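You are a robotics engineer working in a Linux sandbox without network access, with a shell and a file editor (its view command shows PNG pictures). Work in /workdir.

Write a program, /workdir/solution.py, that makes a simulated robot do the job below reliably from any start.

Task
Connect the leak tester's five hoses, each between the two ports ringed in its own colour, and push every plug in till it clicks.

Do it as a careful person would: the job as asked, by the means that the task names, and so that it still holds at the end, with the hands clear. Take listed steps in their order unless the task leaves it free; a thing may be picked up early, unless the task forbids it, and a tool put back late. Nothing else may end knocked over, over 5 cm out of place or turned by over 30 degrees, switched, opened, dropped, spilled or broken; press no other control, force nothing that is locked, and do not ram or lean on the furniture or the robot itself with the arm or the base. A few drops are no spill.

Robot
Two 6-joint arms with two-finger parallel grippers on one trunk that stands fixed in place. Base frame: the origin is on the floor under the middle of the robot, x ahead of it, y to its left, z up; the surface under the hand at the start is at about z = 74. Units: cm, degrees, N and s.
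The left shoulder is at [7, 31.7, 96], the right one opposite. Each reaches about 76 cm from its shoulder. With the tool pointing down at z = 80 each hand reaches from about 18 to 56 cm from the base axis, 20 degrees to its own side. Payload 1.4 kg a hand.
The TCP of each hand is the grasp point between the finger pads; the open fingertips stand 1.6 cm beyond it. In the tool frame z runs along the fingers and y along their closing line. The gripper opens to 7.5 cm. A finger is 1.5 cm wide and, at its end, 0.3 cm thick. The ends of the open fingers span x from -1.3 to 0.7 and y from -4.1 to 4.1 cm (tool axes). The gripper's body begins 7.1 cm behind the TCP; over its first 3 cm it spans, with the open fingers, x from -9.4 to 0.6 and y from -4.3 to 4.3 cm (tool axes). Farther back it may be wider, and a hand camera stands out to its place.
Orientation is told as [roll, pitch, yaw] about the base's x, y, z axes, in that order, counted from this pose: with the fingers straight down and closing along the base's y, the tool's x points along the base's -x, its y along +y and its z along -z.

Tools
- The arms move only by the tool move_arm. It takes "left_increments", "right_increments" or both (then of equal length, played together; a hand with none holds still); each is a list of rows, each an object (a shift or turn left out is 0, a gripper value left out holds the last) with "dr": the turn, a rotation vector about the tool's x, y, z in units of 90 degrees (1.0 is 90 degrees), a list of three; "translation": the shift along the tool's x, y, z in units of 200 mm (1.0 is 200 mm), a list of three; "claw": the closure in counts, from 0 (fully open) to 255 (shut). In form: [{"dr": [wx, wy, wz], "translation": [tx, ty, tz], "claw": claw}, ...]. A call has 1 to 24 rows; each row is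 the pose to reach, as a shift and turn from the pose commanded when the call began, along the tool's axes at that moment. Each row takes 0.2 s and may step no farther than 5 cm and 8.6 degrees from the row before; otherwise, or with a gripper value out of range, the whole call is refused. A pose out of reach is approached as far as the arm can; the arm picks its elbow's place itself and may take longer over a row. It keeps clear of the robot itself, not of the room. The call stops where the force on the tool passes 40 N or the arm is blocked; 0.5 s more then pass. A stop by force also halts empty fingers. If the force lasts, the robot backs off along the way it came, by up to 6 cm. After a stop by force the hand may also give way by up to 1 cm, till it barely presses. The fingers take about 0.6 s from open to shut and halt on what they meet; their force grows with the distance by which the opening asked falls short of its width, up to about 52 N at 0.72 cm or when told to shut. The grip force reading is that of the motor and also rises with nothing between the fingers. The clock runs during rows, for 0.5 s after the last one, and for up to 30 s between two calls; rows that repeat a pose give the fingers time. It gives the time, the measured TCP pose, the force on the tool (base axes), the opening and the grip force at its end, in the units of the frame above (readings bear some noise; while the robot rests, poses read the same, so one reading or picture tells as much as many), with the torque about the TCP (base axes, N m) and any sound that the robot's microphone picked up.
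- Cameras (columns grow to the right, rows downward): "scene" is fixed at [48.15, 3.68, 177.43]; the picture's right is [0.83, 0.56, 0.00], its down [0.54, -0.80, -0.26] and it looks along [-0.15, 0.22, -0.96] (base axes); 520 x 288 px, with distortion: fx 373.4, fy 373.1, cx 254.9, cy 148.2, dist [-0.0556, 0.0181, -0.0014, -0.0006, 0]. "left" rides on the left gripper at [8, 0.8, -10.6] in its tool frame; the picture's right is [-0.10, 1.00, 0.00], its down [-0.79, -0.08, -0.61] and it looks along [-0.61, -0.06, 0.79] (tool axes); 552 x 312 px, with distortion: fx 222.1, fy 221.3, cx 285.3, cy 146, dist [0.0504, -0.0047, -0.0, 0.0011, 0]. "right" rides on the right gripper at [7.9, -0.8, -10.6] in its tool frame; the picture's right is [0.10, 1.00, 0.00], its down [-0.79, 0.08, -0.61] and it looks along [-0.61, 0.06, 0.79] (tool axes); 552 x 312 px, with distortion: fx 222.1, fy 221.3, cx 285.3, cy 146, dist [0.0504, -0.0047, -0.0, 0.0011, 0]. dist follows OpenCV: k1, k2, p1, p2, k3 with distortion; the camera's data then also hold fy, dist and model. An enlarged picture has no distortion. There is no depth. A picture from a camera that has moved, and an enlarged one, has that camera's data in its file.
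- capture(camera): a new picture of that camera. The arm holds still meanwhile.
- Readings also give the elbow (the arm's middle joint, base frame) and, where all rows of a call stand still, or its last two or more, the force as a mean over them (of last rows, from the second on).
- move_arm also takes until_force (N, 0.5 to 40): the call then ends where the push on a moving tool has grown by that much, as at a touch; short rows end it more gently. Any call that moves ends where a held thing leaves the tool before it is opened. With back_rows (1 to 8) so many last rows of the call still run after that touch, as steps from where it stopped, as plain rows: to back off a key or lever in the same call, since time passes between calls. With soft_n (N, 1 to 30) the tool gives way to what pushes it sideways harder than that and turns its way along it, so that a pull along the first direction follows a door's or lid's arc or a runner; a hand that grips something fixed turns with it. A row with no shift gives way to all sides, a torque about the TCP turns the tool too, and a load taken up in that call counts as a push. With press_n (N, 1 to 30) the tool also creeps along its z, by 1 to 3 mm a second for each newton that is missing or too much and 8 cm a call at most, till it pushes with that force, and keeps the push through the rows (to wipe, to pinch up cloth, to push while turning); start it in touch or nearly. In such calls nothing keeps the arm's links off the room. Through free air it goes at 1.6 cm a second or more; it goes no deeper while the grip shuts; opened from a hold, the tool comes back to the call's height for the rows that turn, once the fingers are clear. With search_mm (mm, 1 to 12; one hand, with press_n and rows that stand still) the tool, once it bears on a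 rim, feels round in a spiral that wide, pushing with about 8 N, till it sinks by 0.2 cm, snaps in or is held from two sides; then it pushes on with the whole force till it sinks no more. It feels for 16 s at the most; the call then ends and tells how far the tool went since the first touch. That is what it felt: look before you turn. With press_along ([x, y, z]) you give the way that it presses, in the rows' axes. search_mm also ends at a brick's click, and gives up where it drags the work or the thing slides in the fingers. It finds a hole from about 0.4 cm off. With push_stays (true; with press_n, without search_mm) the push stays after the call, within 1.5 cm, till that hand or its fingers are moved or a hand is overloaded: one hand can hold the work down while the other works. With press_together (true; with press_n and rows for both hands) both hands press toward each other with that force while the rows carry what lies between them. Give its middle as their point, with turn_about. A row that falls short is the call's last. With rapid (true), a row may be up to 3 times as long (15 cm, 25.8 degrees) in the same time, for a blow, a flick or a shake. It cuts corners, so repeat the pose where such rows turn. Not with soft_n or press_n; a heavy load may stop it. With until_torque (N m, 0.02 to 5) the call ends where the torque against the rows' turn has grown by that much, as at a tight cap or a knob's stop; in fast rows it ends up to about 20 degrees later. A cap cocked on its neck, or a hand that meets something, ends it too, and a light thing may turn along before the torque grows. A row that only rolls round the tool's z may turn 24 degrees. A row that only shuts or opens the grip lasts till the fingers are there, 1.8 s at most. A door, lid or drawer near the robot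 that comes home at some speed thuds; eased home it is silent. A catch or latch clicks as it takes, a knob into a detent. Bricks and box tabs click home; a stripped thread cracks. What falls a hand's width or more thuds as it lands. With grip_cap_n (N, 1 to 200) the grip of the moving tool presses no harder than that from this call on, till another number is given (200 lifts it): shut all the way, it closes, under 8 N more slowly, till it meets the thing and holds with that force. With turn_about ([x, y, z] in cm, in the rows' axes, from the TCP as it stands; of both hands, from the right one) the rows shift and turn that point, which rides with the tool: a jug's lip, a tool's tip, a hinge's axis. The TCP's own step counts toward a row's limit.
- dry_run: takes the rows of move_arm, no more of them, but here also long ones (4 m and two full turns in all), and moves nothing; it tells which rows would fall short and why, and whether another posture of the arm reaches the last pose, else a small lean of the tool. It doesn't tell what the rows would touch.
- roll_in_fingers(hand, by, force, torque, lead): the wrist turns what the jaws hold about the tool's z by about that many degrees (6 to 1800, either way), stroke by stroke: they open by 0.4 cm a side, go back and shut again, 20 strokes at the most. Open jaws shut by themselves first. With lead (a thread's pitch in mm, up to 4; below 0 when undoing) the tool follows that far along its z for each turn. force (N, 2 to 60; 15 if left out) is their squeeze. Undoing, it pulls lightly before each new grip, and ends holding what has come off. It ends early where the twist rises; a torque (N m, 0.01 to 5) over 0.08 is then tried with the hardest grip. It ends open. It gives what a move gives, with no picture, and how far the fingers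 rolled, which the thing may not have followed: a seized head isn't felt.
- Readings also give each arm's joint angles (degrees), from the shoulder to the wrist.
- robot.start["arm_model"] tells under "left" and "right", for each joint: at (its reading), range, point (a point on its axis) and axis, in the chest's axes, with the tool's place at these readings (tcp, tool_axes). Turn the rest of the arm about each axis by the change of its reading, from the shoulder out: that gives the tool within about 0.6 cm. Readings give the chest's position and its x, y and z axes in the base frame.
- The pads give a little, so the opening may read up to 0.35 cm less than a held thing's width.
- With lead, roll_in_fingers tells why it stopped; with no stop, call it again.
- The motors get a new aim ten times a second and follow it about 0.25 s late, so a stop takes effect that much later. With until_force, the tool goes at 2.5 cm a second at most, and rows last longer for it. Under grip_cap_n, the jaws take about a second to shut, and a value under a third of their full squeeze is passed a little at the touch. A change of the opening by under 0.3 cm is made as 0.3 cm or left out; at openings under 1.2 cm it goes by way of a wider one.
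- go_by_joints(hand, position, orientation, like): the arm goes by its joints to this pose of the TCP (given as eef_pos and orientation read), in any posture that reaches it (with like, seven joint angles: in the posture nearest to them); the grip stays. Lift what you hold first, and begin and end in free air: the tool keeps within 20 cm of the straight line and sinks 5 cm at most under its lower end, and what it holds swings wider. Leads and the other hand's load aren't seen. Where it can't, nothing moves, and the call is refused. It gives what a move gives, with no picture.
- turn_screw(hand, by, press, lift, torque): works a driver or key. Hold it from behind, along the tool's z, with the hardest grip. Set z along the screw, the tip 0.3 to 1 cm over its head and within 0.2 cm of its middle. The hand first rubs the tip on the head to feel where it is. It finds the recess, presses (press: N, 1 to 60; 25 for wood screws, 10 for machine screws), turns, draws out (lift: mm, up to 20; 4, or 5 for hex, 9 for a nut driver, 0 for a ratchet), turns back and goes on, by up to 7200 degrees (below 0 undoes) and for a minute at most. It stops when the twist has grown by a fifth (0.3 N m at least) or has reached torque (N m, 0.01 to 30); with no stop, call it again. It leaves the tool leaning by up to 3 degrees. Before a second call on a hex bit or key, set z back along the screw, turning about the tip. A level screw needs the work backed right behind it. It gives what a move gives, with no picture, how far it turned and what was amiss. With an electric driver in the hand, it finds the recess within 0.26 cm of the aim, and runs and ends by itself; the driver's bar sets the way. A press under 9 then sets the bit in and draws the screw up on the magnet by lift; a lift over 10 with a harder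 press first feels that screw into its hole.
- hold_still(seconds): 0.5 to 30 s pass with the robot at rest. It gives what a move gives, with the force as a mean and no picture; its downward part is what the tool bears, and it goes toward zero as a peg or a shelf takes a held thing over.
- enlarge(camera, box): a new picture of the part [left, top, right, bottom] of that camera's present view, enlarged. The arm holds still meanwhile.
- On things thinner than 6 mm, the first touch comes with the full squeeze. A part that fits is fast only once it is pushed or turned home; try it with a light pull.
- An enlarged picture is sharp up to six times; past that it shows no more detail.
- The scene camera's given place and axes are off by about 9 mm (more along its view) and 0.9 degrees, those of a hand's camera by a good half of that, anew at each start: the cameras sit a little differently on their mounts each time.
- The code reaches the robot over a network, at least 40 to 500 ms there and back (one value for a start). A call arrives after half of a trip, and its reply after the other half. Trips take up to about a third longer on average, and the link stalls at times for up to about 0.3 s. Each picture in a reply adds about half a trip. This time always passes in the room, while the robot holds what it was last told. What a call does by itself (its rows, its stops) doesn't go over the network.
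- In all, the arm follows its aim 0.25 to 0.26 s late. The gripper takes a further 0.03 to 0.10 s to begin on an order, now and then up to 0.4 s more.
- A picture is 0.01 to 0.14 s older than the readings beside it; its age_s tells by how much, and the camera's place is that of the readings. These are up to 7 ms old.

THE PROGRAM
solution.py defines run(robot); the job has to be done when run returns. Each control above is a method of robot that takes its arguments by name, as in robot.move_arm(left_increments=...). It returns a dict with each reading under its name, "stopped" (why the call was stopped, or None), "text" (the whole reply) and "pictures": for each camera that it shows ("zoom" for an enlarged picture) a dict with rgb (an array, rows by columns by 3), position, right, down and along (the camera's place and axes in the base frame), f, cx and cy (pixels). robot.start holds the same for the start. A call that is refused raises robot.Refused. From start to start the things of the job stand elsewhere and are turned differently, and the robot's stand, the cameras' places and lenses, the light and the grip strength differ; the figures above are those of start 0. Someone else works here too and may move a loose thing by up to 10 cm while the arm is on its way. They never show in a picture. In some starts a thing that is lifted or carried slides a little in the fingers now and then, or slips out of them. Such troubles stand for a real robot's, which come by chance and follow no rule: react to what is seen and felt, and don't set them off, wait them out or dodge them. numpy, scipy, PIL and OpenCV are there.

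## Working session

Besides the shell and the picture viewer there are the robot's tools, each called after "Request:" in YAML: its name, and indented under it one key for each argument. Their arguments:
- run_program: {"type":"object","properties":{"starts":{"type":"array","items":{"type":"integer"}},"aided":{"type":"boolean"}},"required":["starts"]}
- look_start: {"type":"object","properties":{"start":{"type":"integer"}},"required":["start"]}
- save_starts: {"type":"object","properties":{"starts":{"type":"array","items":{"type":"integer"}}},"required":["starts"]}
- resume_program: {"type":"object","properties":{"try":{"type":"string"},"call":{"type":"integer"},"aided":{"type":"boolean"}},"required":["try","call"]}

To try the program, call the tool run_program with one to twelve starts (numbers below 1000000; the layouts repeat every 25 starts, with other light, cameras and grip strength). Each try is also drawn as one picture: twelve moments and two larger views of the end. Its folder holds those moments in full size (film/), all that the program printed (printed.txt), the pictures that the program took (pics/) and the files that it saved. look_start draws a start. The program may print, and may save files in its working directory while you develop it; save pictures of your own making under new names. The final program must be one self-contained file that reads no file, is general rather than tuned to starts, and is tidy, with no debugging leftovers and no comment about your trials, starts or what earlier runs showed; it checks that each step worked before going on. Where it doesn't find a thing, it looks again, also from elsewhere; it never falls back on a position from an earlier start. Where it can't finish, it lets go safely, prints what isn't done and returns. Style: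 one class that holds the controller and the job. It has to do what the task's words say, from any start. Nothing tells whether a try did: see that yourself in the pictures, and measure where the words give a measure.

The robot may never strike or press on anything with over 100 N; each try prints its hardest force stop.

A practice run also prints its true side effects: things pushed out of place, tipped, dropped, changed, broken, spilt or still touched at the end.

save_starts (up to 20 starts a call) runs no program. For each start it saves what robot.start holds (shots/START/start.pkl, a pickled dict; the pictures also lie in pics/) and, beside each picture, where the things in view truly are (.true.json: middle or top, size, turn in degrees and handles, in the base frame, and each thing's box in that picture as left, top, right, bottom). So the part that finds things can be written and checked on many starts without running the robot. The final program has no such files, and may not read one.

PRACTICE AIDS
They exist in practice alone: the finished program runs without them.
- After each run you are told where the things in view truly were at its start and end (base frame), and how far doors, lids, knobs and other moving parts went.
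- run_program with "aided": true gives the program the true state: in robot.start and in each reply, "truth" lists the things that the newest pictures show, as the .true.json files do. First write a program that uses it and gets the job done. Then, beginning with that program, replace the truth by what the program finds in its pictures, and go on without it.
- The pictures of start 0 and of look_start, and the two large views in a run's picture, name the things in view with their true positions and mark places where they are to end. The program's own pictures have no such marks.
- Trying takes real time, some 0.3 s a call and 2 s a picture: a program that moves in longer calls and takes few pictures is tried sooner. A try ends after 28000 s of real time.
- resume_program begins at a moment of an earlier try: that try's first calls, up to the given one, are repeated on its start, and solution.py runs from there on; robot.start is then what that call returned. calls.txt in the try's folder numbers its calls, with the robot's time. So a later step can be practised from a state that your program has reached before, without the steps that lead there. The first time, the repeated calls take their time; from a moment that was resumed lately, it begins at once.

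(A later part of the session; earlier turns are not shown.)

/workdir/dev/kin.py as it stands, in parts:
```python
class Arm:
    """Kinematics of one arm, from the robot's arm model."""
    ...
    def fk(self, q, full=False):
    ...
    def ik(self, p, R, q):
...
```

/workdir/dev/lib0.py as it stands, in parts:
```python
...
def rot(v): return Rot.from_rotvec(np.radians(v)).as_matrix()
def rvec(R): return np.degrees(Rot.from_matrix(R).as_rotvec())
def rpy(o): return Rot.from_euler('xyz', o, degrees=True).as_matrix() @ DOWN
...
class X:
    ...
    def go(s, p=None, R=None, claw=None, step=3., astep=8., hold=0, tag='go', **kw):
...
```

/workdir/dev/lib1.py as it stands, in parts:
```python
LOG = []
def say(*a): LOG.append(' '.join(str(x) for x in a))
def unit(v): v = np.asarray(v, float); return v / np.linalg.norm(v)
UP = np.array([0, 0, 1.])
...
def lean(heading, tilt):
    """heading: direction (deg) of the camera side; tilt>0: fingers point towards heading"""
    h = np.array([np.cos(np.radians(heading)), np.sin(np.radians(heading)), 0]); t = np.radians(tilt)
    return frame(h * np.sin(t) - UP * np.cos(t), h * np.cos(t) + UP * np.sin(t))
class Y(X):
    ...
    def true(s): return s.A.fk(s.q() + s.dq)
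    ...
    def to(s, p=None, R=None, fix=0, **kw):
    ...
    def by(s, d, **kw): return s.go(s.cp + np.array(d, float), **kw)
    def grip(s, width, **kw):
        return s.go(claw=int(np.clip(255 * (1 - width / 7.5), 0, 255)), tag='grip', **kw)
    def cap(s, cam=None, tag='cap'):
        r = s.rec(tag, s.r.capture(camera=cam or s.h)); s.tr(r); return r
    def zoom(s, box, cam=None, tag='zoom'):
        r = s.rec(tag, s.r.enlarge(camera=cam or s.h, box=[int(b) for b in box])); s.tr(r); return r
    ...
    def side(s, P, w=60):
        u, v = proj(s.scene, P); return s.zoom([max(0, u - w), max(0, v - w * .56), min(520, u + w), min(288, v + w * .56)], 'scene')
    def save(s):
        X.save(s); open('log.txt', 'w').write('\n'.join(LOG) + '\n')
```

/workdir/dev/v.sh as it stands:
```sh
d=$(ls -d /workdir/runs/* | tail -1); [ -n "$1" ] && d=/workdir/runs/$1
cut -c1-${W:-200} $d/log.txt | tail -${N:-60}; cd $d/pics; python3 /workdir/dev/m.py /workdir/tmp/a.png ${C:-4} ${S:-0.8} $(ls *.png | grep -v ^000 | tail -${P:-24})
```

View /workdir/start0/pics/000_scene.png

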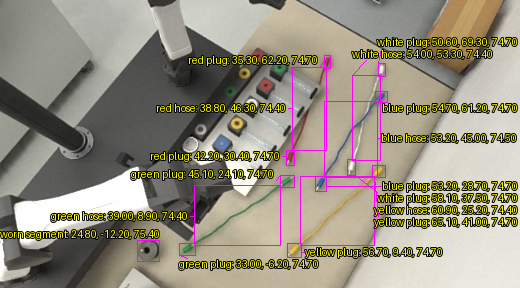

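```bash
cd /workdir; cat runs/009_start2/calls.txt | cut -c1-150; cut -c1-220 runs/009_start2/log.txt; ls runs/005_start2/pics | head -50; cat dev/m.py
```

```text
1 3.0 s move_arm
2 4.0 s move_arm
3 5.3 s move_arm
4 6.4 s move_arm
5 8.5 s move_arm
6 10.8 s move_arm
7 12.3 s move_arm
8 15.6 s move_arm
9 17.3 s move_arm
10 18.2 s move_arm
11 18.4 s enlarge
12 18.8 s enlarge
13 20.2 s move_arm
14 21.5 s move_arm
15 21.7 s enlarge
16 23.1 s move_arm
17 23.3 s enlarge
18 24.7 s move_arm
19 24.9 s enlarge
20 26.9 s move_arm
21 27.1 s enlarge
22 28.4 s move_arm
23 28.7 s enlarge
24 30.1 s move_arm
25 30.2 s enlarge
26 31.7 s move_arm
27 31.9 s enlarge
28 33.3 s move_arm
29 33.5 s enlarge
30 35.6 s move_arm
31 35.9 s enlarge
32 36.1 s enlarge
33 37.6 s move_arm
34 38.9 s move_arm
35 40.2 s move_arm
36 40.4 s enlarge
37 40.7 s enlarge
1 go clk 3.0 true [49.62 29.05 79.93] lag [-0.03  0.1   0.21] F [-2.4, -0.9, 1.3] op 2.75 0.0 q [-13.  52.  78.  53.  68.  73.] None []
2 fix clk 4.0 true [49.85 28.96 79.87] lag [0.17 0.11 0.35] F [-0.9, -0.2, -0.3] op 2.75 0.1 q [-13.  53.  78.  53.  68.  74.] None []
3 go clk 5.3 true [50.05 29.05 77.28] lag [0.4  0.1  0.56] F [0.0, -0.2, 1.0] op 2.75 0.0 q [-13.  56.  78.  49.  68.  74.] None []
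4 fix clk 6.4 true [49.68 28.91 76.75] lag [0.43 0.06 0.58] F [-0.5, 0.1, -0.1] op 2.75 0.0 q [-13.  56.  79.  48.  68.  74.] None []
5 go clk 8.5 true [49.47 28.89 75.81] lag [0.22 0.04 1.63] F [0.3, -1.0, -0.2] op 2.75 0.0 q [-13.  57.  79.  47.  68.  74.] stopped in row 7 (left hand): the force on the tool changed by as much as was asked; the comman
6 grip clk 10.8 true [49.33 28.9  75.81] lag [-0.14  0.01 -0.01] F [-0.3, -1.3, 0.3] op 1.33 11.4 q [-13.  57.  80.  47.  68.  74.] None []
7 go clk 12.3 true [49.36 28.81 80.65] lag [-0.3  -0.14 -1.1 ] F [2.3, 1.3, -0.5] op 1.33 12.4 q [-13.  53.  76.  56.  68.  74.] None []
8 go clk 15.6 true [48.49 48.54 82.12] lag [-0.4  -0.15 -1.07] F [0.4, -0.9, 0.1] op 1.33 12.2 q [-24.  42.  83.  36.  84. -25.] None []
9 go clk 17.3 true [48.02 48.77 79.65] lag [0.11 0.07 0.5 ] F [-0.4, -0.1, -0.2] op 1.33 11.7 q [-25.  42.  89.  28.  84. -25.] None []
10 fix clk 18.2 true [47.9  48.62 78.97] lag [ 0.11 -0.02  0.3 ] F [-0.5, -0.2, -0.4] op 1.33 12.3 q [-25.  43.  90.  27.  84. -26.] None []
    11 [([73.4, 64.8, 74.9], 74), ([48.8, 49.2, 77.6], 45), ([35.2, 33.7, 76.8], 0)]
    12 [([73.4, 64.8, 74.9], 74), ([48.8, 49.2, 77.6], 45), ([35.2, 33.7, 76.8], 0)]
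13 grip clk 20.2 true [47.94 48.6  78.97] lag [ 0.15 -0.03  0.3 ] F [-0.4, -0.7, 0.5] op 1.35 6.2 q [-25.  43.  89.  27.  83. -26.] None []
14 go clk 21.5 true [47.45 48.47 78.51] lag [ 0.46 -0.16 -0.27] F [2.0, 0.6, 1.0] op 1.35 5.9 q [-25.  43.  91.  26.  83. -26.] None []
    15 [([73.9, 64.2, 74.9], 75), ([48.3, 49.0, 77.1], 46), ([35.2, 33.7, 76.8], 0)]
16 go clk 23.1 true [47.16 48.5  78.55] lag [ 0.96 -0.13 -0.32] F [3.0, 0.0, 0.1] op 1.35 5.9 q [-25.  41.  94.  24.  83. -26.] None []
    17 [([75.0, 61.9, 74.9], 74), ([48.1, 49.0, 77.1], 45), ([35.2, 33.7, 76.8], 0)]
18 go clk 24.7 true [46.95 48.52 78.7 ] lag [ 1.54 -0.11 -0.26] F [3.3, 0.5, 0.1] op 1.35 5.9 q [-26.  40.  96.  21.  82. -27.] None []
    19 [([75.2, 60.6, 74.9], 74), ([48.0, 49.0, 77.2], 41), ([35.2, 33.7, 76.8], 0)]
20 go clk 26.9 true [46.47 48.53 79.05] lag [ 1.86 -0.09  0.  ] F [2.9, 0.6, -0.8] op 1.35 5.0 q [-26.  38.  98.  20.  82. -28.] None []
    21 [([74.2, 59.9, 74.9], 74), ([47.7, 49.0, 77.5], 31), ([35.2, 33.7, 76.8], 0)]
22 go clk 28.4 true [45.78 48.54 79.27] lag [ 1.96 -0.08  0.12] F [5.1, -0.2, -0.8] op 1.36 5.0 q [-27.  37. 100.  20.  81. -28.] None []
    23 [([72.3, 58.9, 75.0], 74), ([47.3, 49.0, 77.7], 17), ([35.2, 33.7, 76.8], 0)]
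24 go clk 30.1 true [45.69 48.6  79.28] lag [ 2.66 -0.02  0.04] F [5.7, -0.1, -1.5] op 1.35 5.4 q [-27.  36. 102.  18.  81. -28.] None []
    25 [([72.3, 58.9, 75.0], 74), ([47.3, 49.0, 77.7], 15), ([35.2, 33.7, 76.8], 0)]
26 go clk 31.7 true [45.43 48.6  79.56] lag [ 3.19 -0.01  0.23] F [6.2, 0.5, -1.4] op 1.36 4.8 q [-27.  34. 104.  15.  80. -29.] None []
    27 [([71.5, 58.4, 75.3], 64), ([47.2, 49.0, 78.0], 13), ([35.2, 33.7, 76.8], 0)]
28 go clk 33.3 true [44.77 48.7  80.1 ] lag [3.32 0.09 0.68] F [4.7, -0.7, 0.4] op 1.36 5.2 q [-28.  32. 106.  15.  79. -29.] None []
    29 [([70.1, 57.9, 75.3], 64), ([46.9, 49.1, 78.5], 4), ([35.2, 33.7, 76.8], 0)]
30 go clk 35.6 true [42.73 49.13 80.01] lag [2.06 0.53 0.46] F [-0.1, 1.0, 0.3] op 0.0 44.4 q [-29.  31. 108.  17.  81. -30.] stopped in row 3 (left hand): the held thing left the tool; the commanded pose is now the meas
    31 [([80.8, 57.4, 74.7], 88), ([50.6, 47.8, 74.7], 90), ([35.2, 33.7, 76.8], 0)]
    32 [([80.8, 57.4, 74.7], 88), ([50.6, 47.8, 74.7], 90), ([35.2, 33.7, 76.8], 0)]
33 grip clk 37.6 true [42.69 49.11 80.  ] lag [-0.04 -0.02 -0.01] F [-0.6, 0.2, 0.1] op 0.0 44.5 q [-29.  31. 108.  17.  81. -30.] None []
34 go clk 38.9 true [48.28 48.87 79.96] lag [-0.39 -0.29 -0.02] F [-1.9, -0.8, -0.3] op 0.0 44.4 q [-25.  40.  93.  23.  82. -27.] None []
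35 go clk 40.2 true [48.39 49.05 86.84] lag [-0.3  -0.12 -1.17] F [-0.5, -0.5, -0.5] op 0.0 44.2 q [-25.  36.  83.  38.  82. -27.] None []
    36 [([80.8, 57.4, 74.7], 88), ([50.6, 47.8, 74.7], 90), ([35.2, 33.7, 76.8], 0)]
    37 [([80.8, 57.4, 74.7], 88), ([50.6, 47.8, 74.7], 90), ([35.2, 33.7, 76.8], 0)]
000_left.json
000_left.png
000_right.json
000_right.png
000_scene.json
000_scene.png
002_zoom.json
002_zoom.png
004_zoom.json
004_zoom.png
007_zoom.json
007_zoom.png
009_zoom.json
009_zoom.png
012_zoom.json
012_zoom.png
014_zoom.json
014_zoom.png
016_zoom.json
016_zoom.png
019_zoom.json
019_zoom.png
021_zoom.json
021_zoom.png
023_zoom.json
023_zoom.png
026_zoom.json
026_zoom.png
028_zoom.json
028_zoom.png
030_zoom.json
030_zoom.png
033_zoom.json
033_zoom.png
035_zoom.json
035_zoom.png
038_zoom.json
038_zoom.png
040_zoom.json
040_zoom.png
043_zoom.json
043_zoom.png
045_zoom.json
045_zoom.png
047_zoom.json
047_zoom.png
050_zoom.json
050_zoom.png
052_zoom.json
052_zoom.png
import sys,glob,cv2,numpy as np,os
# usage: m.py out cols scale files...
out,cols,s=sys.argv[1],int(sys.argv[2]),float(sys.argv[3])
ims=[]
for f in sys.argv[4:]:
    im=cv2.imread(f)
    im=cv2.resize(im,None,fx=s,fy=s,interpolation=cv2.INTER_CUBIC if s>1 else cv2.INTER_AREA)
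    cv2.putText(im,os.path.basename(f)[:-4],(3,14),0,0.5,(255,0,255),1,cv2.LINE_AA)
    ims.append(im)
h=max(i.shape[0] for i in ims);w=max(i.shape[1] for i in ims)
rows=(len(ims)+cols-1)//cols
M=np.zeros((rows*h,cols*w,3),np.uint8)
for k,im in enumerate(ims):
    M[k//cols*h:k//cols*h+im.shape[0],k%cols*w:k%cols*w+im.shape[1]]=im
cv2.imwrite(out,M)
```

```bash
cd /workdir/runs/005_start2/pics; python3 /workdir/dev/m.py /workdir/tmp/a.png 3 1.0 $(ls *zoom*.png | head -18 | awk 'NR%2==1')
```

```text
(no output)
```

View /workdir/tmp/a.png

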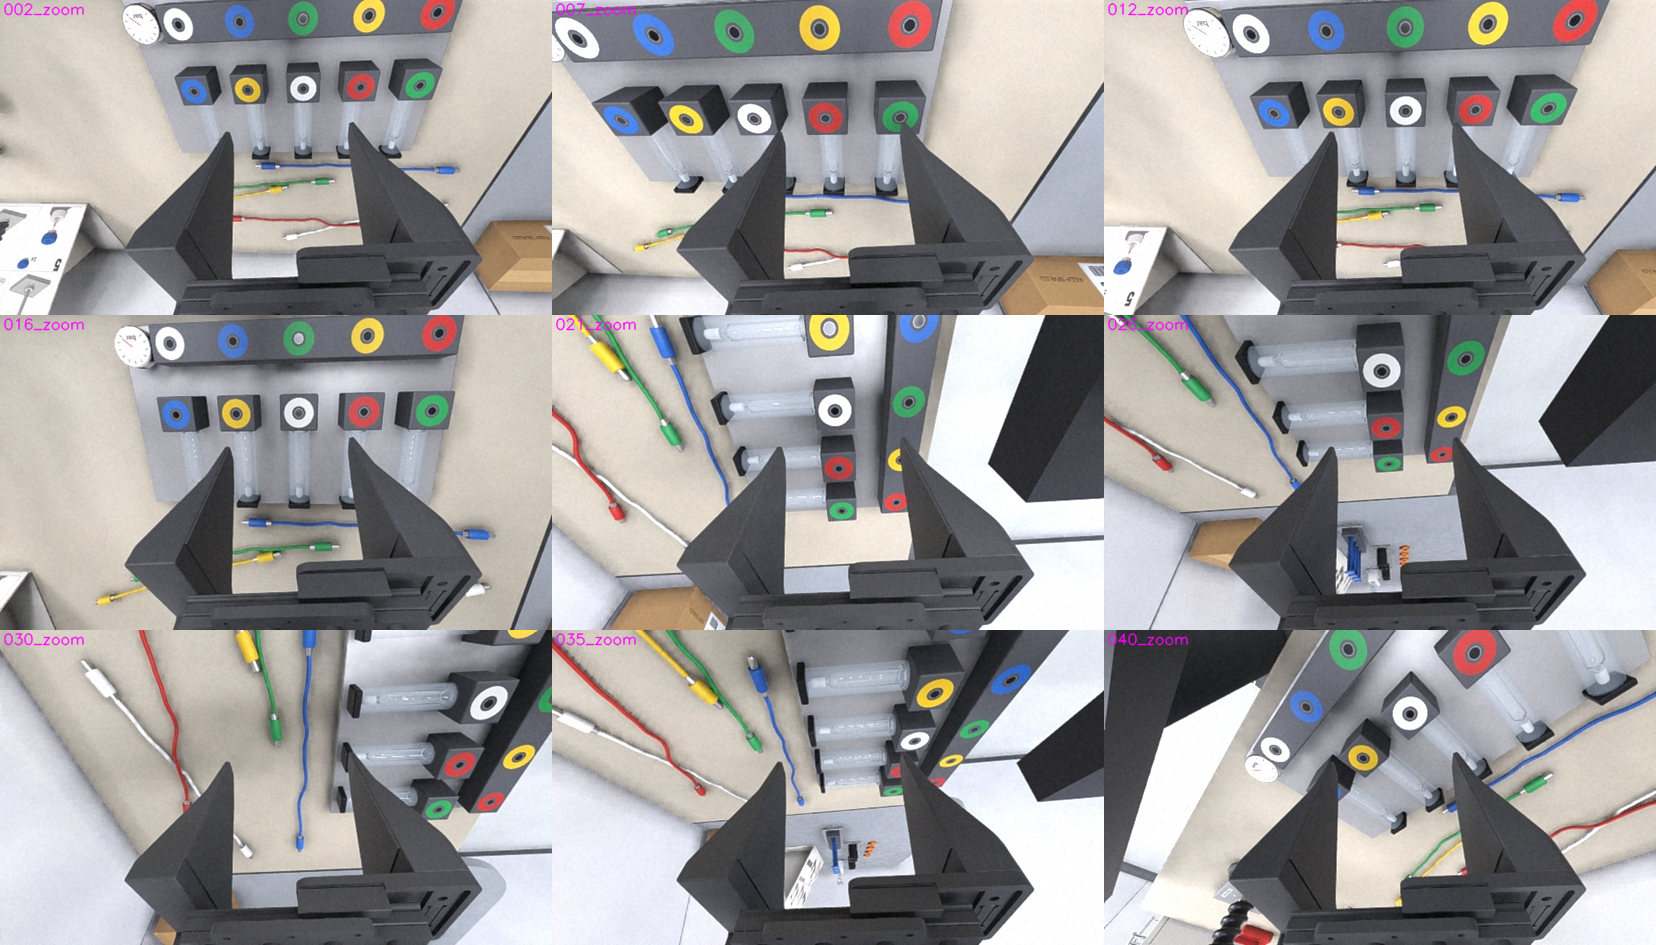

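```bash
cd /workdir; cat > dev/t7.py <<'E'
import sys;sys.path.insert(0,'dev')
exec(open('dev/lib0.py').read());exec(open('dev/kin.py').read())
s0=pickle.load(open('shots/2/start.pkl','rb'))
A=Arm(s0['arm_model']['left'],np.array([0,0,96.]))
print(A.limits)
X_,Y_=[],[]
for run in ['006','007','008','009']:
  for tag,r,cp,cR in pickle.load(open(f'runs/{run}_start2/log.pkl','rb')):
    if 'left_eef_pos' not in r or r['stopped']: continue
    q=A.ik(np.array(r['left_eef_pos']),rpy(r['left_orientation']),np.array(r['left_joint angles'])[A.JOINTS])
    qc=A.ik(cp,cR,q);p,R,ax,pt=A.fk(q,True)
    J=np.r_[np.cross(ax,(p-pt)/100).T,ax.T]
    tau=-J.T@np.r_[r['left_ft_force'],r['left_wrist_torque']]
    X_.append(qc-q);Y_.append(tau)
    if run=='009':print(tag,qc-q,tau,r['left_ft_force'],r['left_wrist_torque'])
X_=np.radians(X_);Y_=np.array(Y_)
for j in range(6):
    k=np.polyfit(X_[:,j],Y_[:,j],1);print(j,k,np.std(Y_[:,j]-np.polyval(k,X_[:,j])),np.std(Y_[:,j]))
E
python3 dev/t7.py
```

```text
[[-148.  173.]
 [ -88.  118.]
 [   2.  175.]
 [ -88.   88.]
 [   2.  178.]
 [-118.  118.]]
go [-0.03  0.49 -0.17 -0.01 -0.49  0.5 ] [-0.42  0.16 -0.52 -0.53  0.15  0.13] [-2.4, -0.9, 1.3] [0.02, -0.04, -0.02]
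fix [-0.11  0.55  0.17 -0.11 -0.62  0.01] [-0.13 -0.28 -0.37 -0.19 -0.05  0.07] [-0.9, -0.2, -0.3] [0.01, 0.01, -0.04]
go [-0.03  0.29  1.01 -0.77 -0.14 -0.06] [-0.08  0.39  0.16 -0.05  0.11 -0.02] [0.0, -0.2, 1.0] [0.01, 0.02, 0.01]
fix [-0.12  0.52  0.71 -0.45 -0.26 -0.18] [ 0.07 -0.15 -0.19 -0.11 -0.06 -0.01] [-0.5, 0.1, -0.1] [0.02, 0.02, 0.03]
grip [ 0.1   0.07 -0.27 -0.    0.16  0.16] [-0.59  0.02 -0.13 -0.11  0.19  0.04] [-0.3, -1.3, 0.3] [0.0, -0.02, -0.02]
go [-0.05 -1.95  0.67 -0.45  0.16  0.1 ] [ 0.55  0.22  0.73  0.57 -0.12 -0.06] [2.3, 1.3, -0.5] [-0.01, -0.03, -0.03]
go [-0.01 -1.2  -0.21 -0.06 -0.18 -0.24] [-0.48  0.06  0.04  0.01  0.12 -0.01] [0.4, -0.9, 0.1] [0.05, 0.01, -0.01]
go [-0.05  0.44  0.42 -0.6  -0.26 -0.28] [ 0.04 -0.18 -0.22 -0.13 -0.05  0.01] [-0.4, -0.1, -0.2] [0.03, 0.04, 0.0]
fix [-0.09  0.29  0.2  -0.26 -0.09 -0.23] [ 0.01 -0.24 -0.28 -0.12 -0.01 -0.  ] [-0.5, -0.2, -0.4] [0.02, -0.02, 0.0]
grip [-0.06  0.26  0.25 -0.25  0.13 -0.03] [-0.22  0.15 -0.07 -0.1   0.05 -0.02] [-0.4, -0.7, 0.5] [0.04, -0.02, 0.0]
go [-0.31 -0.94  0.99  0.02  0.23 -0.32] [-0.1   0.81  1.03  0.55 -0.    0.01] [2.0, 0.6, 1.0] [0.04, 0.01, 0.04]
go [-0.44 -1.11  0.89  1.39  0.55 -0.27] [-0.56  0.51  1.03  0.66  0.24 -0.04] [3.0, 0.0, 0.1] [-0.03, -0.02, 0.03]
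go [-0.54 -1.16  0.77  2.86  1.13 -0.27] [-0.38  0.59  1.22  0.77  0.18 -0.04] [3.3, 0.5, 0.1] [-0.04, -0.03, 0.06]
go [-0.64 -0.87  0.69  3.45  1.37 -0.17] [-0.3   0.22  0.94  0.72  0.15  0.01] [2.9, 0.6, -0.8] [0.0, -0.1, 0.02]
go [-0.63 -0.89  1.03  3.15  1.54 -0.36] [-1.03  0.41  1.48  1.03  0.37 -0.04] [5.1, -0.2, -0.8] [0.02, -0.01, 0.05]
go [-0.87 -1.49  1.5   4.38  1.85 -0.57] [-1.06  0.2   1.5   1.11  0.34 -0.07] [5.7, -0.1, -1.5] [0.05, 0.01, 0.1]
go [-0.95 -1.23  1.04  6.07  2.56 -0.58] [-0.94  0.38  1.84  1.3   0.35 -0.04] [6.2, 0.5, -1.4] [0.01, -0.06, 0.08]
go [-0.9  -0.71  1.23  5.75  2.74 -0.49] [-1.19  0.83  1.62  0.99  0.49 -0.05] [4.7, -0.7, 0.4] [-0.01, -0.08, 0.02]
grip [-0.02  0.02 -0.03 -0.07 -0.06  0.  ] [ 0.15 -0.01 -0.12 -0.08 -0.05  0.05] [-0.6, 0.2, 0.1] [0.0, -0.02, -0.05]
go [-0.12  0.67 -1.14  0.14 -0.05 -0.13] [ 0.01 -0.45 -0.82 -0.5   0.   -0.01] [-1.9, -0.8, -0.3] [0.0, -0.01, -0.03]
go [ 0.   -1.42 -0.03 -0.24 -0.11 -0.2 ] [-0.12 -0.27 -0.33 -0.17  0.05 -0.02] [-0.5, -0.5, -0.5] [0.0, -0.02, -0.01]
0 [42.61 -0.1 ] 0.24190907150883403 0.2997286051726541
1 [3.51 0.06] 0.43764800053601266 0.4396884993644558
2 [34.47  0.03] 0.4419456512559485 0.5813663777231198
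3 [10.03 -0.06] 0.3108572085476926 0.3716416163231039
4 [6.67 0.02] 0.10082870547822241 0.11769138324940293
5 [5.63 0.01] 0.04242177881105092 0.048567712525601145
```

```bash
cd /workdir; cat > dev/t8.py <<'E'
import pickle
L=pickle.load(open('runs/009_start2/log.pkl','rb'))
for i in (10,22):
    for t in L[i][1]['truth']:
        if 'blue' in t['name'] or 'leak' in t['name']: print(t)
print(L[4][1]['text'][:1500])
print(L[4][1].keys())
E
python3 dev/t8.py; cat shots/2/pics/000_scene.true.json | head -c 2500
```

```text
{'name': 'blue hose', 'centre': [62.0, 54.5, 79.2], 'corners': [[72.0, 63.1, 75.6], [50.4, 49.2, 79.2], [50.4, 49.2, 79.2], [72.0, 63.1, 75.6]], 'top_z': 81.5}
{'name': 'blue plug', 'centre': [73.4, 64.8, 74.9], 'size': [1.4, 1.4, 4.6], 'yaw': -169.0, 'tilt': 74, 'foot_top_z': [73.5, 76.4]}
{'name': 'blue plug', 'centre': [48.8, 49.2, 77.6], 'size': [1.4, 1.4, 4.6], 'yaw': -164.0, 'tilt': 45, 'foot_top_z': [75.4, 79.8]}
{'name': 'leak tester', 'centre': [35.2, 33.7, 76.8], 'size': [40.0, 23.6, 5.6], 'yaw': -90.0, 'tilt': 0, 'foot_top_z': [74.0, 79.6]}
{'name': 'blue hose', 'centre': [58.8, 52.8, 80.5], 'corners': [[70.4, 57.9, 75.6], [47.9, 49.0, 79.9], [47.9, 49.0, 79.9], [70.4, 57.9, 75.6]], 'top_z': 83.8}
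{'name': 'blue plug', 'centre': [72.3, 58.9, 75.0], 'size': [1.4, 1.4, 4.6], 'yaw': -145.0, 'tilt': 74, 'foot_top_z': [73.6, 76.3]}
{'name': 'blue plug', 'centre': [47.3, 49.0, 77.7], 'size': [1.4, 1.4, 4.6], 'yaw': -169.0, 'tilt': 17, 'foot_top_z': [75.2, 80.1]}
{'name': 'leak tester', 'centre': [35.2, 33.7, 76.8], 'size': [40.0, 23.6, 5.6], 'yaw': -90.0, 'tilt': 0, 'foot_top_z': [74.0, 79.6]}
clock: 8.5
left_eef_pos: [49.98, 29.55, 75.48]
left_orientation: [-2.6, 22.4, 86.9]
left_ft_force: [0.3, -1.0, -0.2]
left_wrist_torque: [-0.04, 0.04, -0.01]
left_opening: 2.75
left_gripper_force: 0.0
left_joint angles: [-12.8, 57.3, 0.0, 79.4, 47.0, 67.8, 73.8]
left_elbow: [29.62, 35.39, 110.3]
right_eef_pos: [27.23, 0.48, 97.12]
right_orientation: [0.6, 0.0, 0.2]
right_ft_force: [0.2, 0.0, -0.2]
right_wrist_torque: [0.0, 0.03, -0.01]
right_opening: 7.5
right_gripper_force: 0.0
right_joint angles: [49.8, 28.2, 0.0, 71.2, 80.1, 89.6, 49.6]
right_elbow: [15.41, -18.89, 119.31]
left joints allow a turn about the tool's z of: [200.0, -40.0]
chest position: [-0.01, -0.01, 96.0]
chest axes: [[1.0, 0.0, 0.0], [0.0, 1.0, 0.0], [0.0, 0.0, 1.0]]
stopped in row 7 (left hand): the force on the tool changed by as much as was asked; the commanded pose now lies on the row's line, as far along as the tool got
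dict_keys(['stopped', 'text', 'clock', 'left_eef_pos', 'left_orientation', 'left_ft_force', 'left_wrist_torque', 'left_opening', 'left_gripper_force', 'left_joint angles', 'left_elbow', 'right_eef_pos', 'right_orientation', 'right_ft_force', 'right_wrist_torque', 'right_opening', 'right_gripper_force', 'right_joint angles', 'right_elbow', "left joints allow a turn about the tool's z of", 'chest position', 'chest axes', 'stopped in row 7 (left hand)', 'truth', 'pictures'])
{"time_s": 0.0, "things": [{"name": "blue hose", "centre": [51.1, 45.2, 74.4], "corners": [[51.7, 59.2, 74.7], [50.6, 31.2, 74.7], [50.6, 31.2, 74.7], [51.7, 59.2, 74.7]], "top_z": 74.7, "box": [181, 201, 240, 253]}, {"name": "blue plug", "centre": [51.8, 61.5, 74.7], "size": [1.4, 1.4, 4.6], "yaw": 178.0, "tilt": 90, "foot_top_z": [73.9, 75.5], "box": [165, 251, 183, 267]}, {"name": "blue plug", "centre": [50.6, 28.9, 74.7], "size": [1.4, 1.4, 4.6], "yaw": -1.0, "tilt": 90, "foot_top_z": [73.9, 75.5], "box": [238, 195, 246, 204]}, {"name": "red hose", "centre": [67.5, 36.1, 74.7], "corners": [[69.1, 50.1, 74.7], [66.6, 22.1, 74.7], [66.6, 22.1, 74.7], [69.1, 50.1, 74.7]], "top_z": 75.0, "box": [129, 185, 197, 225]}, {"name": "red plug", "centre": [69.6, 52.3, 74.7], "size": [1.4, 1.4, 4.6], "yaw": -13.0, "tilt": 90, "foot_top_z": [73.7, 75.7], "box": [110, 222, 130, 233]}, {"name": "red plug", "centre": [66.6, 19.8, 74.7], "size": [1.4, 1.4, 4.6], "yaw": -179.0, "tilt": 90, "foot_top_z": [73.7, 75.7], "box": [195, 181, 204, 188]}, {"name": "white hose", "centre": [67.7, 47.8, 74.4], "corners": [[62.6, 60.9, 74.7], [62.6, 60.9, 74.7], [72.7, 34.8, 74.7], [72.7, 34.8, 74.7]], "top_z": 74.7, "box": [123, 198, 154, 249]}, {"name": "white plug", "centre": [61.8, 63.1, 74.7], "size": [1.4, 1.4, 4.6], "yaw":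 19.0, "tilt": 90, "foot_top_z": [73.9, 75.5], "box": [112, 247, 125, 263]}, {"name": "white plug", "centre": [73.5, 32.6, 74.7], "size": [1.4, 1.4, 4.6], "yaw": -159.0, "tilt": 90, "foot_top_z": [73.9, 75.5], "box": [150, 192, 158, 201]}, {"name": "green hose", "centre": [57.2, 23.4, 74.4], "corners": [[54.8, 37.2, 74.7], [54.8, 37.2, 74.7], [61.0, 10.0, 74.7], [61.0, 10.0, 74.7]], "top_z": 74.7, "box": [214, 175, 231, 209]}, {"name": "green plug", "centre": [54.6, 39.5, 74.7], "size": [1.4, 1.4, 4.6], "yaw": 4.0, "tilt": 90, "foot_top_z": [73.9, 75.5], "box": [206, 208, 216, 217]}, {"name": "green plug", "centre": [61.8, 7.8, 74.7], "size": [1.4, 1.4, 4.6], "yaw": -159.0, "tilt": 90, "foot_top_z": [73.9, 75.5], "box": [228, 171, 233, 177]}, {"name": "yellow hose", "centre": [61.9, 14.9, 74.4], "corners": [[57.5, 28.2, 74.7], [57.5, 28.2, 74.7], [66.8, 1.7, 74.7], [66.8, 1.7, 74.7]], "top_z": 74.7, "box": [217, 168, 224, 195]}, {"name": "yellow plug", "centre": [56.8, 30.4, 74.7], "size": [1.4, 1.4, 4.6], "yaw": -162.0, "tilt": 90, "foot_top_z": [73.7, 75.7], "box": [214, 194, 220, 203]}, {"name": "yellow plug", "centre": [67.6, -0.4, 74.7], "size": [1.4, 1.
```

```bash
cd /workdir/runs/009_start2/pics; ls; python3 /workdir/dev/m.py /workdir/tmp/a.png 3 1.0 $(ls *zoom*.png | sed -n '1p;2p;6p;7p;9p;10p')
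```

```text
000_left.json
000_left.png
000_right.json
000_right.png
000_scene.json
000_scene.png
014_zoom.json
014_zoom.png
015_zoom.json
015_zoom.png
018_zoom.json
018_zoom.png
021_zoom.json
021_zoom.png
023_zoom.json
023_zoom.png
025_zoom.json
025_zoom.png
028_zoom.json
028_zoom.png
030_zoom.json
030_zoom.png
032_zoom.json
032_zoom.png
034_zoom.json
034_zoom.png
037_zoom.json
037_zoom.png
038_zoom.json
038_zoom.png
043_zoom.json
043_zoom.png
044_zoom.json
044_zoom.png
```

View /workdir/tmp/a.png

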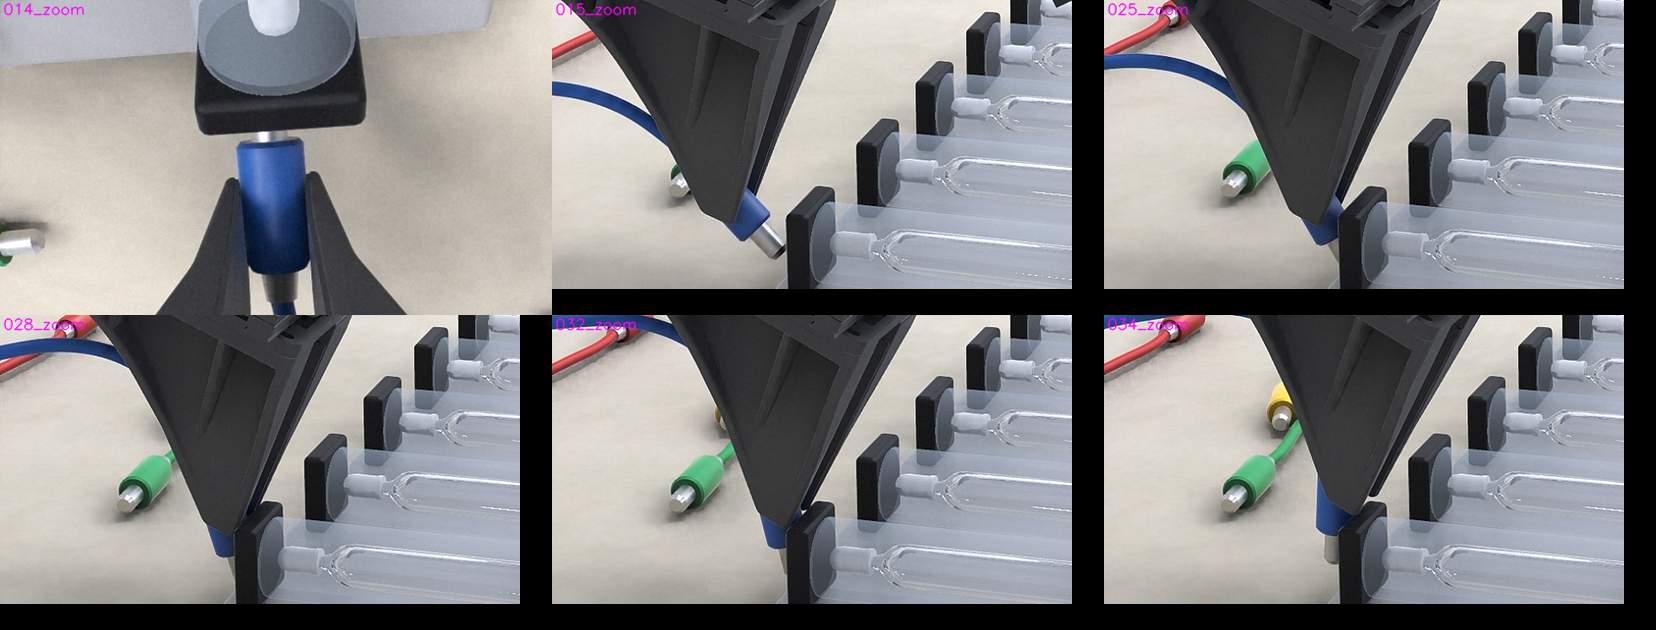

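```bash
cd /workdir; cat > dev/lib2.py <<'E'
KP = np.array([80, 80, 80, 10, 10, 10.])
class Z(Y):
    """joint-space servo"""
    def __init__(s, robot, hand, dq):
        s0 = pickle.load(open('/workdir/shots/2/start.pkl', 'rb')) if 'arm_model' not in robot.start else robot.start
        Y.__init__(s, robot, hand, dq, s0['arm_model'][hand]); s.scene = s0['pictures']['scene']; s.bias = np.zeros(6)
    def solve(s, p, R):
        p0, R0 = s.true(); q = s.q() + s.dq
        for f in np.linspace(0, 1, 8)[1:]: q = s.A.ik(p0 + (p - p0) * f, R0 @ rot(rvec(R0.T @ R) * f), q)
        return q - s.dq
    def give(s, q, F, at):
        p, R, ax, pt = s.A.fk(q, True)
        return np.degrees(np.cross(ax, (at - pt) / 100) @ F / KP)
    def servo(s, p, R, n=4, tol=0.08, keep=False, F=None, at=None, **kw):
        q = s.solve(np.array(p, float), R)
        if not keep: s.bias = np.zeros(6)
        ff = 0 if F is None else s.give(q, np.array(F, float), p if at is None else at)
        gain = np.ones(6); prev = None
        for i in range(n):
            r = s.go(*s.A.fk(q + s.bias + ff), tag='servo%d' % i, **kw)
            pm, Rm = s.true(); err = q - s.q()
            LOG[-1] += ' err %s %s' % (pm - p, rvec(Rm @ R.T))
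            if r['stopped'] or (np.linalg.norm(pm - p) < tol and np.linalg.norm(rvec(Rm @ R.T)) < 1): break
            if prev is not None: gain = np.where((abs(err - prev) < .3 * abs(prev)) & (abs(err) > .04), np.minimum(gain * 2, 4), 1)
            s.bias = s.bias + np.clip(gain * err, -np.maximum(abs(err), .6), np.maximum(abs(err), .6)); prev = err
        return r
    def plug(s, r, colour, near):
        T = r['truth']; o = np.array([.95, .1, 0])
        c = min((np.array(t['centre']) for t in T if t['name'] == colour + ' plug'), key=lambda c: np.linalg.norm(c - near))
        e = min((np.array(k) for t in T if t['name'] == colour + ' hose' for k in t['corners']), key=lambda k: np.linalg.norm(k - c))
        return c - o, unit(c - e)
def port(row, k):
    return np.array([25.42, 34.96, 78.6]) + rot([0, 0, -.74]) @ np.array([7.5 * row, 7 * (k - 2), row])
def on(x, y, z):
    return np.array([25.42, 34.96, 0]) + rot([0, 0, -.74]) @ np.array([x, y, z])
E
cat > dev/mk.sh <<'E'
cat dev/lib0.py dev/kin.py dev/lib1.py dev/lib2.py dev/$1 | sed 's/print(r\[.text.\]); s.cp/s.cp/' > solution.py
E
cat > dev/e5.py <<'E'
def run(robot):
    x = Z(robot, 'left', [0, 0.23, -0.02, 2.11, -2.06, 2.11]); x.watch = ['blue plug', 'leak tester']
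    try:
        R = lean(-90, 25)
        G = np.array([50.6 - .95, 28.9 - 0.1, 74.7]); g = np.array([-0.3, 0, 1.0])
        tcp = G - R @ g
        x.to(tcp + [0, 0, 4], R, claw=160)
        x.servo(tcp + [0, 0, 1], R, step=1)
        x.by([0, 0, -2], step=.25, until_force=3)
        x.grip(0, hold=3, grip_cap_n=10)
        x.to(tcp + [0, 0, 7], R, step=1.5)
        L = 2.3
        face = on(20.1, -14, 77.0)
        def at(th, t, off=(0, 0, 0), **kw):
            R = lean(180, t); a = lean(180, th)[:, 2]
            return x.servo(face + [.4 * np.cos(np.radians(th)), 0, 0] + off - L * a - R @ g, R, **kw)
        at(45, -20, (2, 0, 4), n=1)
        at(45, -20, (.5, 0, 0), step=1)
        x.zoom([200, 70, 380, 170]); x.side(face + [0, 0, 2], 45)
        x.grip(0, hold=2, grip_cap_n=2)
        for th, t in [(45, -20), (35, -18), (25, -16), (15, -14), (5, -12), (0, -12)]:
            at(th, t, n=2, keep=True, F=(-2.5, 0, 0), step=.4)
            x.side(face + [0, 0, 2], 45)
        x.grip(0, hold=2, grip_cap_n=200)
        at(0, -12, (1, 0, 1), n=1)
        at(0, -12, (1, 0, 6), n=1)
        x.zoom([200, 70, 380, 170])
        r = x.side(face + [0, 0, 8], 45)
        p, R = x.true(); c, a = x.plug(r, 'blue', p)
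        tip, a = R.T @ (c + 2.3 * a - p), R.T @ a
        say('in hand', tip, a)
        phi = np.degrees(np.arctan2(a[0], a[2]))
        R = lean(180, -phi); P = port(1, 0)
        x.servo(P + [0, 0, 3] - R @ tip, R, n=1)
        x.servo(P + [0, 0, .5] - R @ tip, R, step=1)
        x.zoom([200, 70, 380, 170]); x.side(P + [0, 0, 2], 45)
        x.go(hold=1)
        r = x.go(hold=2, press_n=20, search_mm=5, press_along=list(x.cR.T @ -UP)); say(r['text'].split('\n')[-4:])
        x.zoom([200, 70, 380, 170]); x.side(P + [0, 0, 2], 45)
        x.go(hold=1)
        x.cap('scene')
    finally: x.save()
E
sh dev/mk.sh e5.py
```

```text
(no output)
```

Request:
run_program:
  starts: [2]
  aided: true

```text
start 2: the program ran to its end; ended at 67 s after 48 calls; force stops 0; side effects: leak plug blue chamber is still touched; picture: runs/010_start2/film.png
truly, at the start (base frame, cm): blue hose middle [51.1, 45.2, 74.4]; blue plug middle [51.8, 61.5, 74.7], turned 178.0 degrees; blue plug middle [50.6, 28.9, 74.7], turned -1.0 degrees; red hose middle [67.5, 36.1, 74.7]; red plug middle [69.6, 52.3, 74.7], turned -13.0 degrees; red plug middle [66.6, 19.8, 74.7], turned -179.0 degrees; white hose middle [67.7, 47.8, 74.4]; white plug middle [61.8, 63.1, 74.7], turned 19.0 degrees; white plug middle [73.5, 32.6, 74.7], turned -159.0 degrees; green hose middle [57.2, 23.4, 74.4]; green plug middle [54.6, 39.5, 74.7], turned 4.0 degrees; green plug middle [61.8, 7.8, 74.7], turned -159.0 degrees; yellow hose middle [61.9, 14.9, 74.4]; yellow plug middle [56.8, 30.4, 74.7], turned -162.0 degrees; yellow plug middle [67.6, -0.4, 74.7], turned 20.0 degrees; leak tester middle [35.2, 33.7, 76.8], turned -90.0 degrees
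truly, at the end (base frame, cm): blue hose middle [43.8, 23.7, 84.4]; blue plug middle [56.6, 27.1, 76.1], turned -167.0 degrees; blue plug middle [34.0, 20.6, 81.9], turned -168.0 degrees; red hose middle [67.5, 36.1, 74.7]; red plug middle [69.6, 52.3, 74.7], turned -13.0 degrees; red plug middle [66.6, 19.8, 74.7], turned -179.0 degrees; white hose middle [67.7, 47.8, 74.4]; white plug middle [61.8, 63.1, 74.7], turned 19.0 degrees; white plug middle [73.5, 32.6, 74.7], turned -159.0 degrees; green hose middle [57.2, 23.4, 74.4]; green plug middle [54.7, 39.5, 74.7], turned 7.0 degrees; green plug middle [61.9, 7.9, 74.7], turned -162.0 degrees; yellow hose middle [61.8, 14.8, 74.4]; yellow plug middle [56.7, 30.3, 74.7], turned -166.0 degrees; yellow plug middle [67.4, -0.5, 74.7], turned 20.0 degrees; leak tester middle [35.2, 33.7, 76.8], turned -90.0 degrees
```

```bash
cd /workdir; sed -i "s/, \[l for l in r\['text'\].split('\\\\n') if not l.startswith(('left', 'right', 'chest', 'clock', 'truth'))\])/, [l for l in r['text'].split('\\\\n') if not l.startswith(('left', 'right', 'chest', 'clock', 'truth', 'stopped'))])/" dev/lib1.py; W=260 C=4 S=0.75 sh dev/v.sh
```

```text
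1 go clk 3.0 true [49.62 29.05 79.93] lag [-0.03  0.1   0.21] F [-2.4, -0.9, 1.3] op 2.75 0.0 q [-13.  52.  78.  53.  68.  73.] None []
2 servo0 clk 4.6 true [49.98 29.06 77.35] lag [0.34 0.11 0.63] F [-0.4, -0.1, -0.2] op 2.75 0.1 q [-13.  56.  78.  49.  68.  73.] None [] err [0.33 0.11 0.62] [ 0.53 -0.68 -0.42]
3 servo1 clk 5.5 true [49.62 28.98 76.73] lag [0.32 0.15 0.61] F [0.3, -0.1, 0.9] op 2.75 0.0 q [-13.  56.  79.  48.  68.  74.] None [] err [-0.03  0.03 -0.01] [ 0.07 -0.18 -0.09]
4 go clk 7.6 true [49.63 28.94 75.77] lag [0.33 0.11 1.65] F [-1.5, -0.3, 0.0] op 2.75 0.0 q [-13.  58.  79.  47.  68.  74.] stopped in row 7 (left hand): the force on the tool changed by as much as was asked; the commanded pose now lies on the row's line, as 
5 grip clk 9.9 true [49.55 28.95 75.78] lag [-0.08  0.01  0.01] F [-2.0, 0.6, -0.1] op 1.35 6.1 q [-13.  57.  79.  47.  68.  74.] None []
6 go clk 11.6 true [49.31 28.89 81.67] lag [-0.35 -0.06 -1.07] F [0.0, -0.4, -1.3] op 1.35 6.3 q [-13.  51.  77.  57.  68.  74.] None []
7 servo0 clk 15.0 true [48.39 20.7  82.79] lag [-0.23 -0.01 -0.69] F [2.5, -0.7, -1.4] op 1.35 6.4 q [13. 35. 94. 31. 96. 11.] None [] err [-0.23 -0.   -0.67] [-0.07  1.14  0.65]
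8 servo0 clk 16.7 true [47.34 20.73 79.81] lag [0.22 0.04 0.35] F [1.0, 0.5, -0.3] op 1.35 6.4 q [ 13.  35. 102.  21.  97.  11.] None [] err [0.22 0.03 0.34] [-0.21 -0.46  0.3 ]
9 servo1 clk 17.6 true [47.1  20.73 79.49] lag [0.2  0.06 0.38] F [-0.2, -0.6, 0.1] op 1.35 5.7 q [ 13.  35. 103.  20.  96.  10.] None [] err [-0.02  0.03  0.03] [-0.12 -0.26  0.04]
    10 [([62.8, 43.8, 74.9], 79), ([48.2, 21.8, 78.0], 48), ([35.2, 33.7, 76.8], 0)]
    11 [([62.8, 43.8, 74.9], 79), ([48.2, 21.8, 78.0], 48), ([35.2, 33.7, 76.8], 0)]
12 grip clk 19.6 true [47.09 20.73 79.47] lag [0.19 0.06 0.36] F [0.5, -0.5, -0.3] op 1.35 5.8 q [ 13.  35. 103.  20.  96.  10.] None []
13 servo0 clk 21.7 true [46.95 20.63 79.18] lag [ 2.5  -0.24  0.78] F [3.3, -0.4, 1.3] op 1.35 6.3 q [ 13.  35. 104.  19.  97.  10.] None [] err [ 0.33 -0.07 -0.29] [-0.04 -0.47 -0.23]
14 servo1 clk 22.8 true [46.87 20.65 79.14] lag [ 2.75 -0.29  0.45] F [4.2, 0.0, -0.1] op 1.35 6.0 q [ 13.  35. 104.  19.  97.  11.] None [] err [ 0.25 -0.05 -0.33] [-0.02 -0.46  0.17]
    15 [([62.8, 43.8, 74.9], 79), ([48.1, 21.8, 77.7], 47), ([35.2, 33.7, 76.8], 0)]
16 servo0 clk 24.5 true [45.6  20.76 79.56] lag [ 1.96 -0.22  0.11] F [2.2, -0.4, 0.7] op 1.36 5.5 q [ 13.  34. 102.  25.  96.  11.] None [] err [-0.79  0.06 -0.19] [ 0.3   1.43 -0.04]
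17 servo1 clk 25.8 true [45.59 20.79 79.65] lag [ 1.16 -0.13  0.03] F [1.1, 0.1, -0.4] op 1.35 4.5 q [ 13.  34. 102.  25.  96.  11.] None [] err [-0.8   0.09 -0.09] [ 0.3   1.53 -0.14]
    18 [([62.7, 42.6, 74.9], 74), ([47.2, 21.9, 78.0], 16), ([35.2, 33.7, 76.8], 0)]
19 servo0 clk 27.2 true [45.64 20.76 80.28] lag [ 0.6  -0.04  0.26] F [0.3, 0.8, 0.7] op 1.36 5.0 q [ 13.  34. 100.  28.  96.  11.] None [] err [-0.47  0.06  0.31] [ 0.15  0.54 -0.09]
20 servo1 clk 28.3 true [45.68 20.71 79.95] lag [ 0.18 -0.03  0.24] F [0.3, -0.6, -0.5] op 1.35 4.6 q [13. 36. 99. 29. 96. 11.] None [] err [-0.42  0.01 -0.01] [ 0.17  1.34 -0.09]
    21 [([63.0, 42.0, 74.9], 74), ([47.3, 21.7, 78.3], 17), ([35.2, 33.7, 76.8], 0)]
22 servo0 clk 29.5 true [45.72 20.7  80.06] lag [ 0.11 -0.08  0.18] F [-1.5, 1.0, 0.7] op 1.35 4.3 q [13. 36. 99. 29. 95. 10.] None [] err [-0.06 -0.   -0.06] [-0.01 -0.26 -0.14]
23 servo1 clk 30.4 true [45.75 20.74 80.05] lag [ 0.08 -0.05  0.1 ] F [-1.1, -0.9, 1.2] op 1.35 4.8 q [13. 36. 98. 30. 95. 10.] None [] err [-0.03  0.03 -0.07] [-0.2   0.05 -0.09]
    24 [([63.0, 42.0, 74.9], 74), ([47.3, 21.6, 78.4], 18), ([35.2, 33.7, 76.8], 0)]
25 servo0 clk 31.6 true [45.82 20.67 80.4 ] lag [ 0.47 -0.08  0.29] F [0.0, 0.2, -0.5] op 1.35 4.7 q [13. 37. 96. 33. 95. 11.] None [] err [ 0.39 -0.03  0.19] [-0.05 -0.65 -0.05]
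26 servo1 clk 32.7 true [45.82 20.7  80.38] lag [ 0.86 -0.08  0.46] F [1.0, 0.0, -0.2] op 1.35 5.2 q [13. 37. 96. 33. 95. 11.] None [] err [ 0.39 -0.01  0.17] [-0.14 -0.55  0.13]
    27 [([63.0, 42.0, 74.9], 74), ([47.3, 21.6, 78.7], 19), ([35.2, 33.7, 76.8], 0)]
28 servo0 clk 34.2 true [45.72 20.57 80.13] lag [ 1.35 -0.22  0.38] F [4.1, -0.8, 0.9] op 1.36 5.4 q [13. 37. 97. 32. 95. 11.] None [] err [ 0.48 -0.13 -0.09] [-0.14 -0.84  0.03]
29 servo1 clk 35.3 true [45.56 20.61 80.02] lag [ 1.68 -0.31  0.18] F [3.1, -0.4, -0.1] op 1.36 4.9 q [13. 37. 97. 32. 95. 11.] None [] err [ 0.32 -0.09 -0.19] [-0.13 -0.54  0.03]
    30 [([63.1, 42.1, 74.9], 74), ([47.3, 21.6, 78.3], 17), ([35.2, 33.7, 76.8], 0)]
31 grip clk 36.9 true [45.57 20.57 79.99] lag [ 1.69 -0.35  0.15] F [3.0, -0.5, -0.5] op 1.27 58.0 q [13. 37. 97. 32. 95. 11.] None []
32 servo0 clk 37.8 true [46.21 20.74 81.15] lag [-0.03  0.04 -0.06] F [-0.6, -0.1, -0.2] op 1.27 58.1 q [13. 37. 94. 35. 95. 10.] None [] err [-0.03  0.04 -0.07] [-0.05 -0.55  0.15]
33 servo0 clk 38.9 true [45.97 20.65 85.4 ] lag [-0.26 -0.05 -0.83] F [1.4, 0.6, -0.7] op 1.27 58.2 q [13. 34. 88. 45. 95. 11.] None [] err [-0.27 -0.05 -0.81] [0.3  0.94 0.03]
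    34 [([64.4, 38.5, 75.5], 56), ([47.4, 21.6, 83.6], 19), ([35.2, 33.7, 76.8], 0)]
    35 [([64.4, 38.5, 75.5], 56), ([47.4, 21.6, 83.6], 19), ([35.2, 33.7, 76.8], 0)]
in hand [0.98 0.83 3.88] [ 0.48 -0.    0.88]
36 servo0 clk 41.2 true [31.76 20.17 86.08] lag [ 0.03  0.13 -0.4 ] F [0.3, 0.2, -0.5] op 1.27 58.0 q [ 24.  -7. 141.  18. 103.  20.] None [] err [ 0.03  0.13 -0.39] [0.2  0.72 0.03]
37 servo0 clk 42.5 true [31.77 19.91 84.04] lag [ 0.04 -0.12  0.07] F [0.3, 0.4, 0.4] op 1.27 57.8 q [ 25.  -4. 144.  11. 103.  20.] None [] err [ 0.04 -0.12  0.07] [-0.24  0.04 -0.22]
38 servo1 clk 43.4 true [31.72 20.11 83.82] lag [ 0.03 -0.05 -0.09] F [0.6, -0.4, 0.0] op 1.27 57.7 q [ 25.  -4. 144.  11. 104.  20.] None [] err [-0.02  0.07 -0.15] [-0.06  0.14  0.18]
39 servo2 clk 44.4 true [31.62 20.11 83.75] lag [-0.08  0.03 -0.32] F [-0.1, 0.5, -0.6] op 1.27 57.7 q [ 25.  -4. 145.  11. 104.  20.] None [] err [-0.11  0.08 -0.23] [0.03 0.24 0.13]
40 servo3 clk 45.3 true [31.41 20.16 83.86] lag [-0.35  0.12 -0.54] F [0.1, 0.0, -1.4] op 1.27 58.1 q [ 25.  -4. 145.  11. 104.  20.] None [] err [-0.32  0.12 -0.11] [ 0.13  0.53 -0.02]
    41 [([56.6, 27.1, 76.1], 53), ([33.4, 21.0, 82.2], 2), ([35.2, 33.7, 76.8], 0)]
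    42 [([56.6, 27.1, 76.1], 53), ([33.4, 21.0, 82.2], 2), ([35.2, 33.7, 76.8], 0)]
43 go clk 47.0 true [31.41 20.15 83.86] lag [-0.35  0.12 -0.54] F [0.2, 0.3, -0.8] op 1.27 58.2 q [ 25.  -4. 145.  11. 104.  20.] None []
44 go clk 64.7 true [31.69 19.7  83.32] lag [-0.12 -0.35 -0.97] F [-0.3, -0.7, 8.3] op 1.27 57.9 q [ 27.  -7. 151.   0. 106.  22.] None ['the left tool went since the first touch: [0.05, -0.22, -0.13]']
["left joints allow a turn about the tool's z of: [150.0, -100.0]", 'the left tool went since the first touch: [0.05, -0.22, -0.13]', 'chest position: [-0.02, -0.01, 96.0]', 'chest axes: [[1.0, 0.0, 0.0001], [0.0, 1.0, 0.0001], [-0.0001, -0.0001, 1.0]]']
    45 [([56.6, 27.1, 76.1], 53), ([34.0, 20.6, 81.9], 6), ([35.2, 33.7, 76.8], 0)]
    46 [([56.6, 27.1, 76.1], 53), ([34.0, 20.6, 81.9], 6), ([35.2, 33.7, 76.8], 0)]
47 go clk 66.5 true [31.69 19.67 83.32] lag [-0.12 -0.38 -0.97] F [1.2, 0.2, 6.2] op 1.27 57.6 q [ 27.  -7. 151.   0. 106.  22.] None []
    48 [([56.6, 27.1, 76.1], 53), ([34.0, 20.6, 81.9], 6), ([35.2, 33.7, 76.8], 0)]
```

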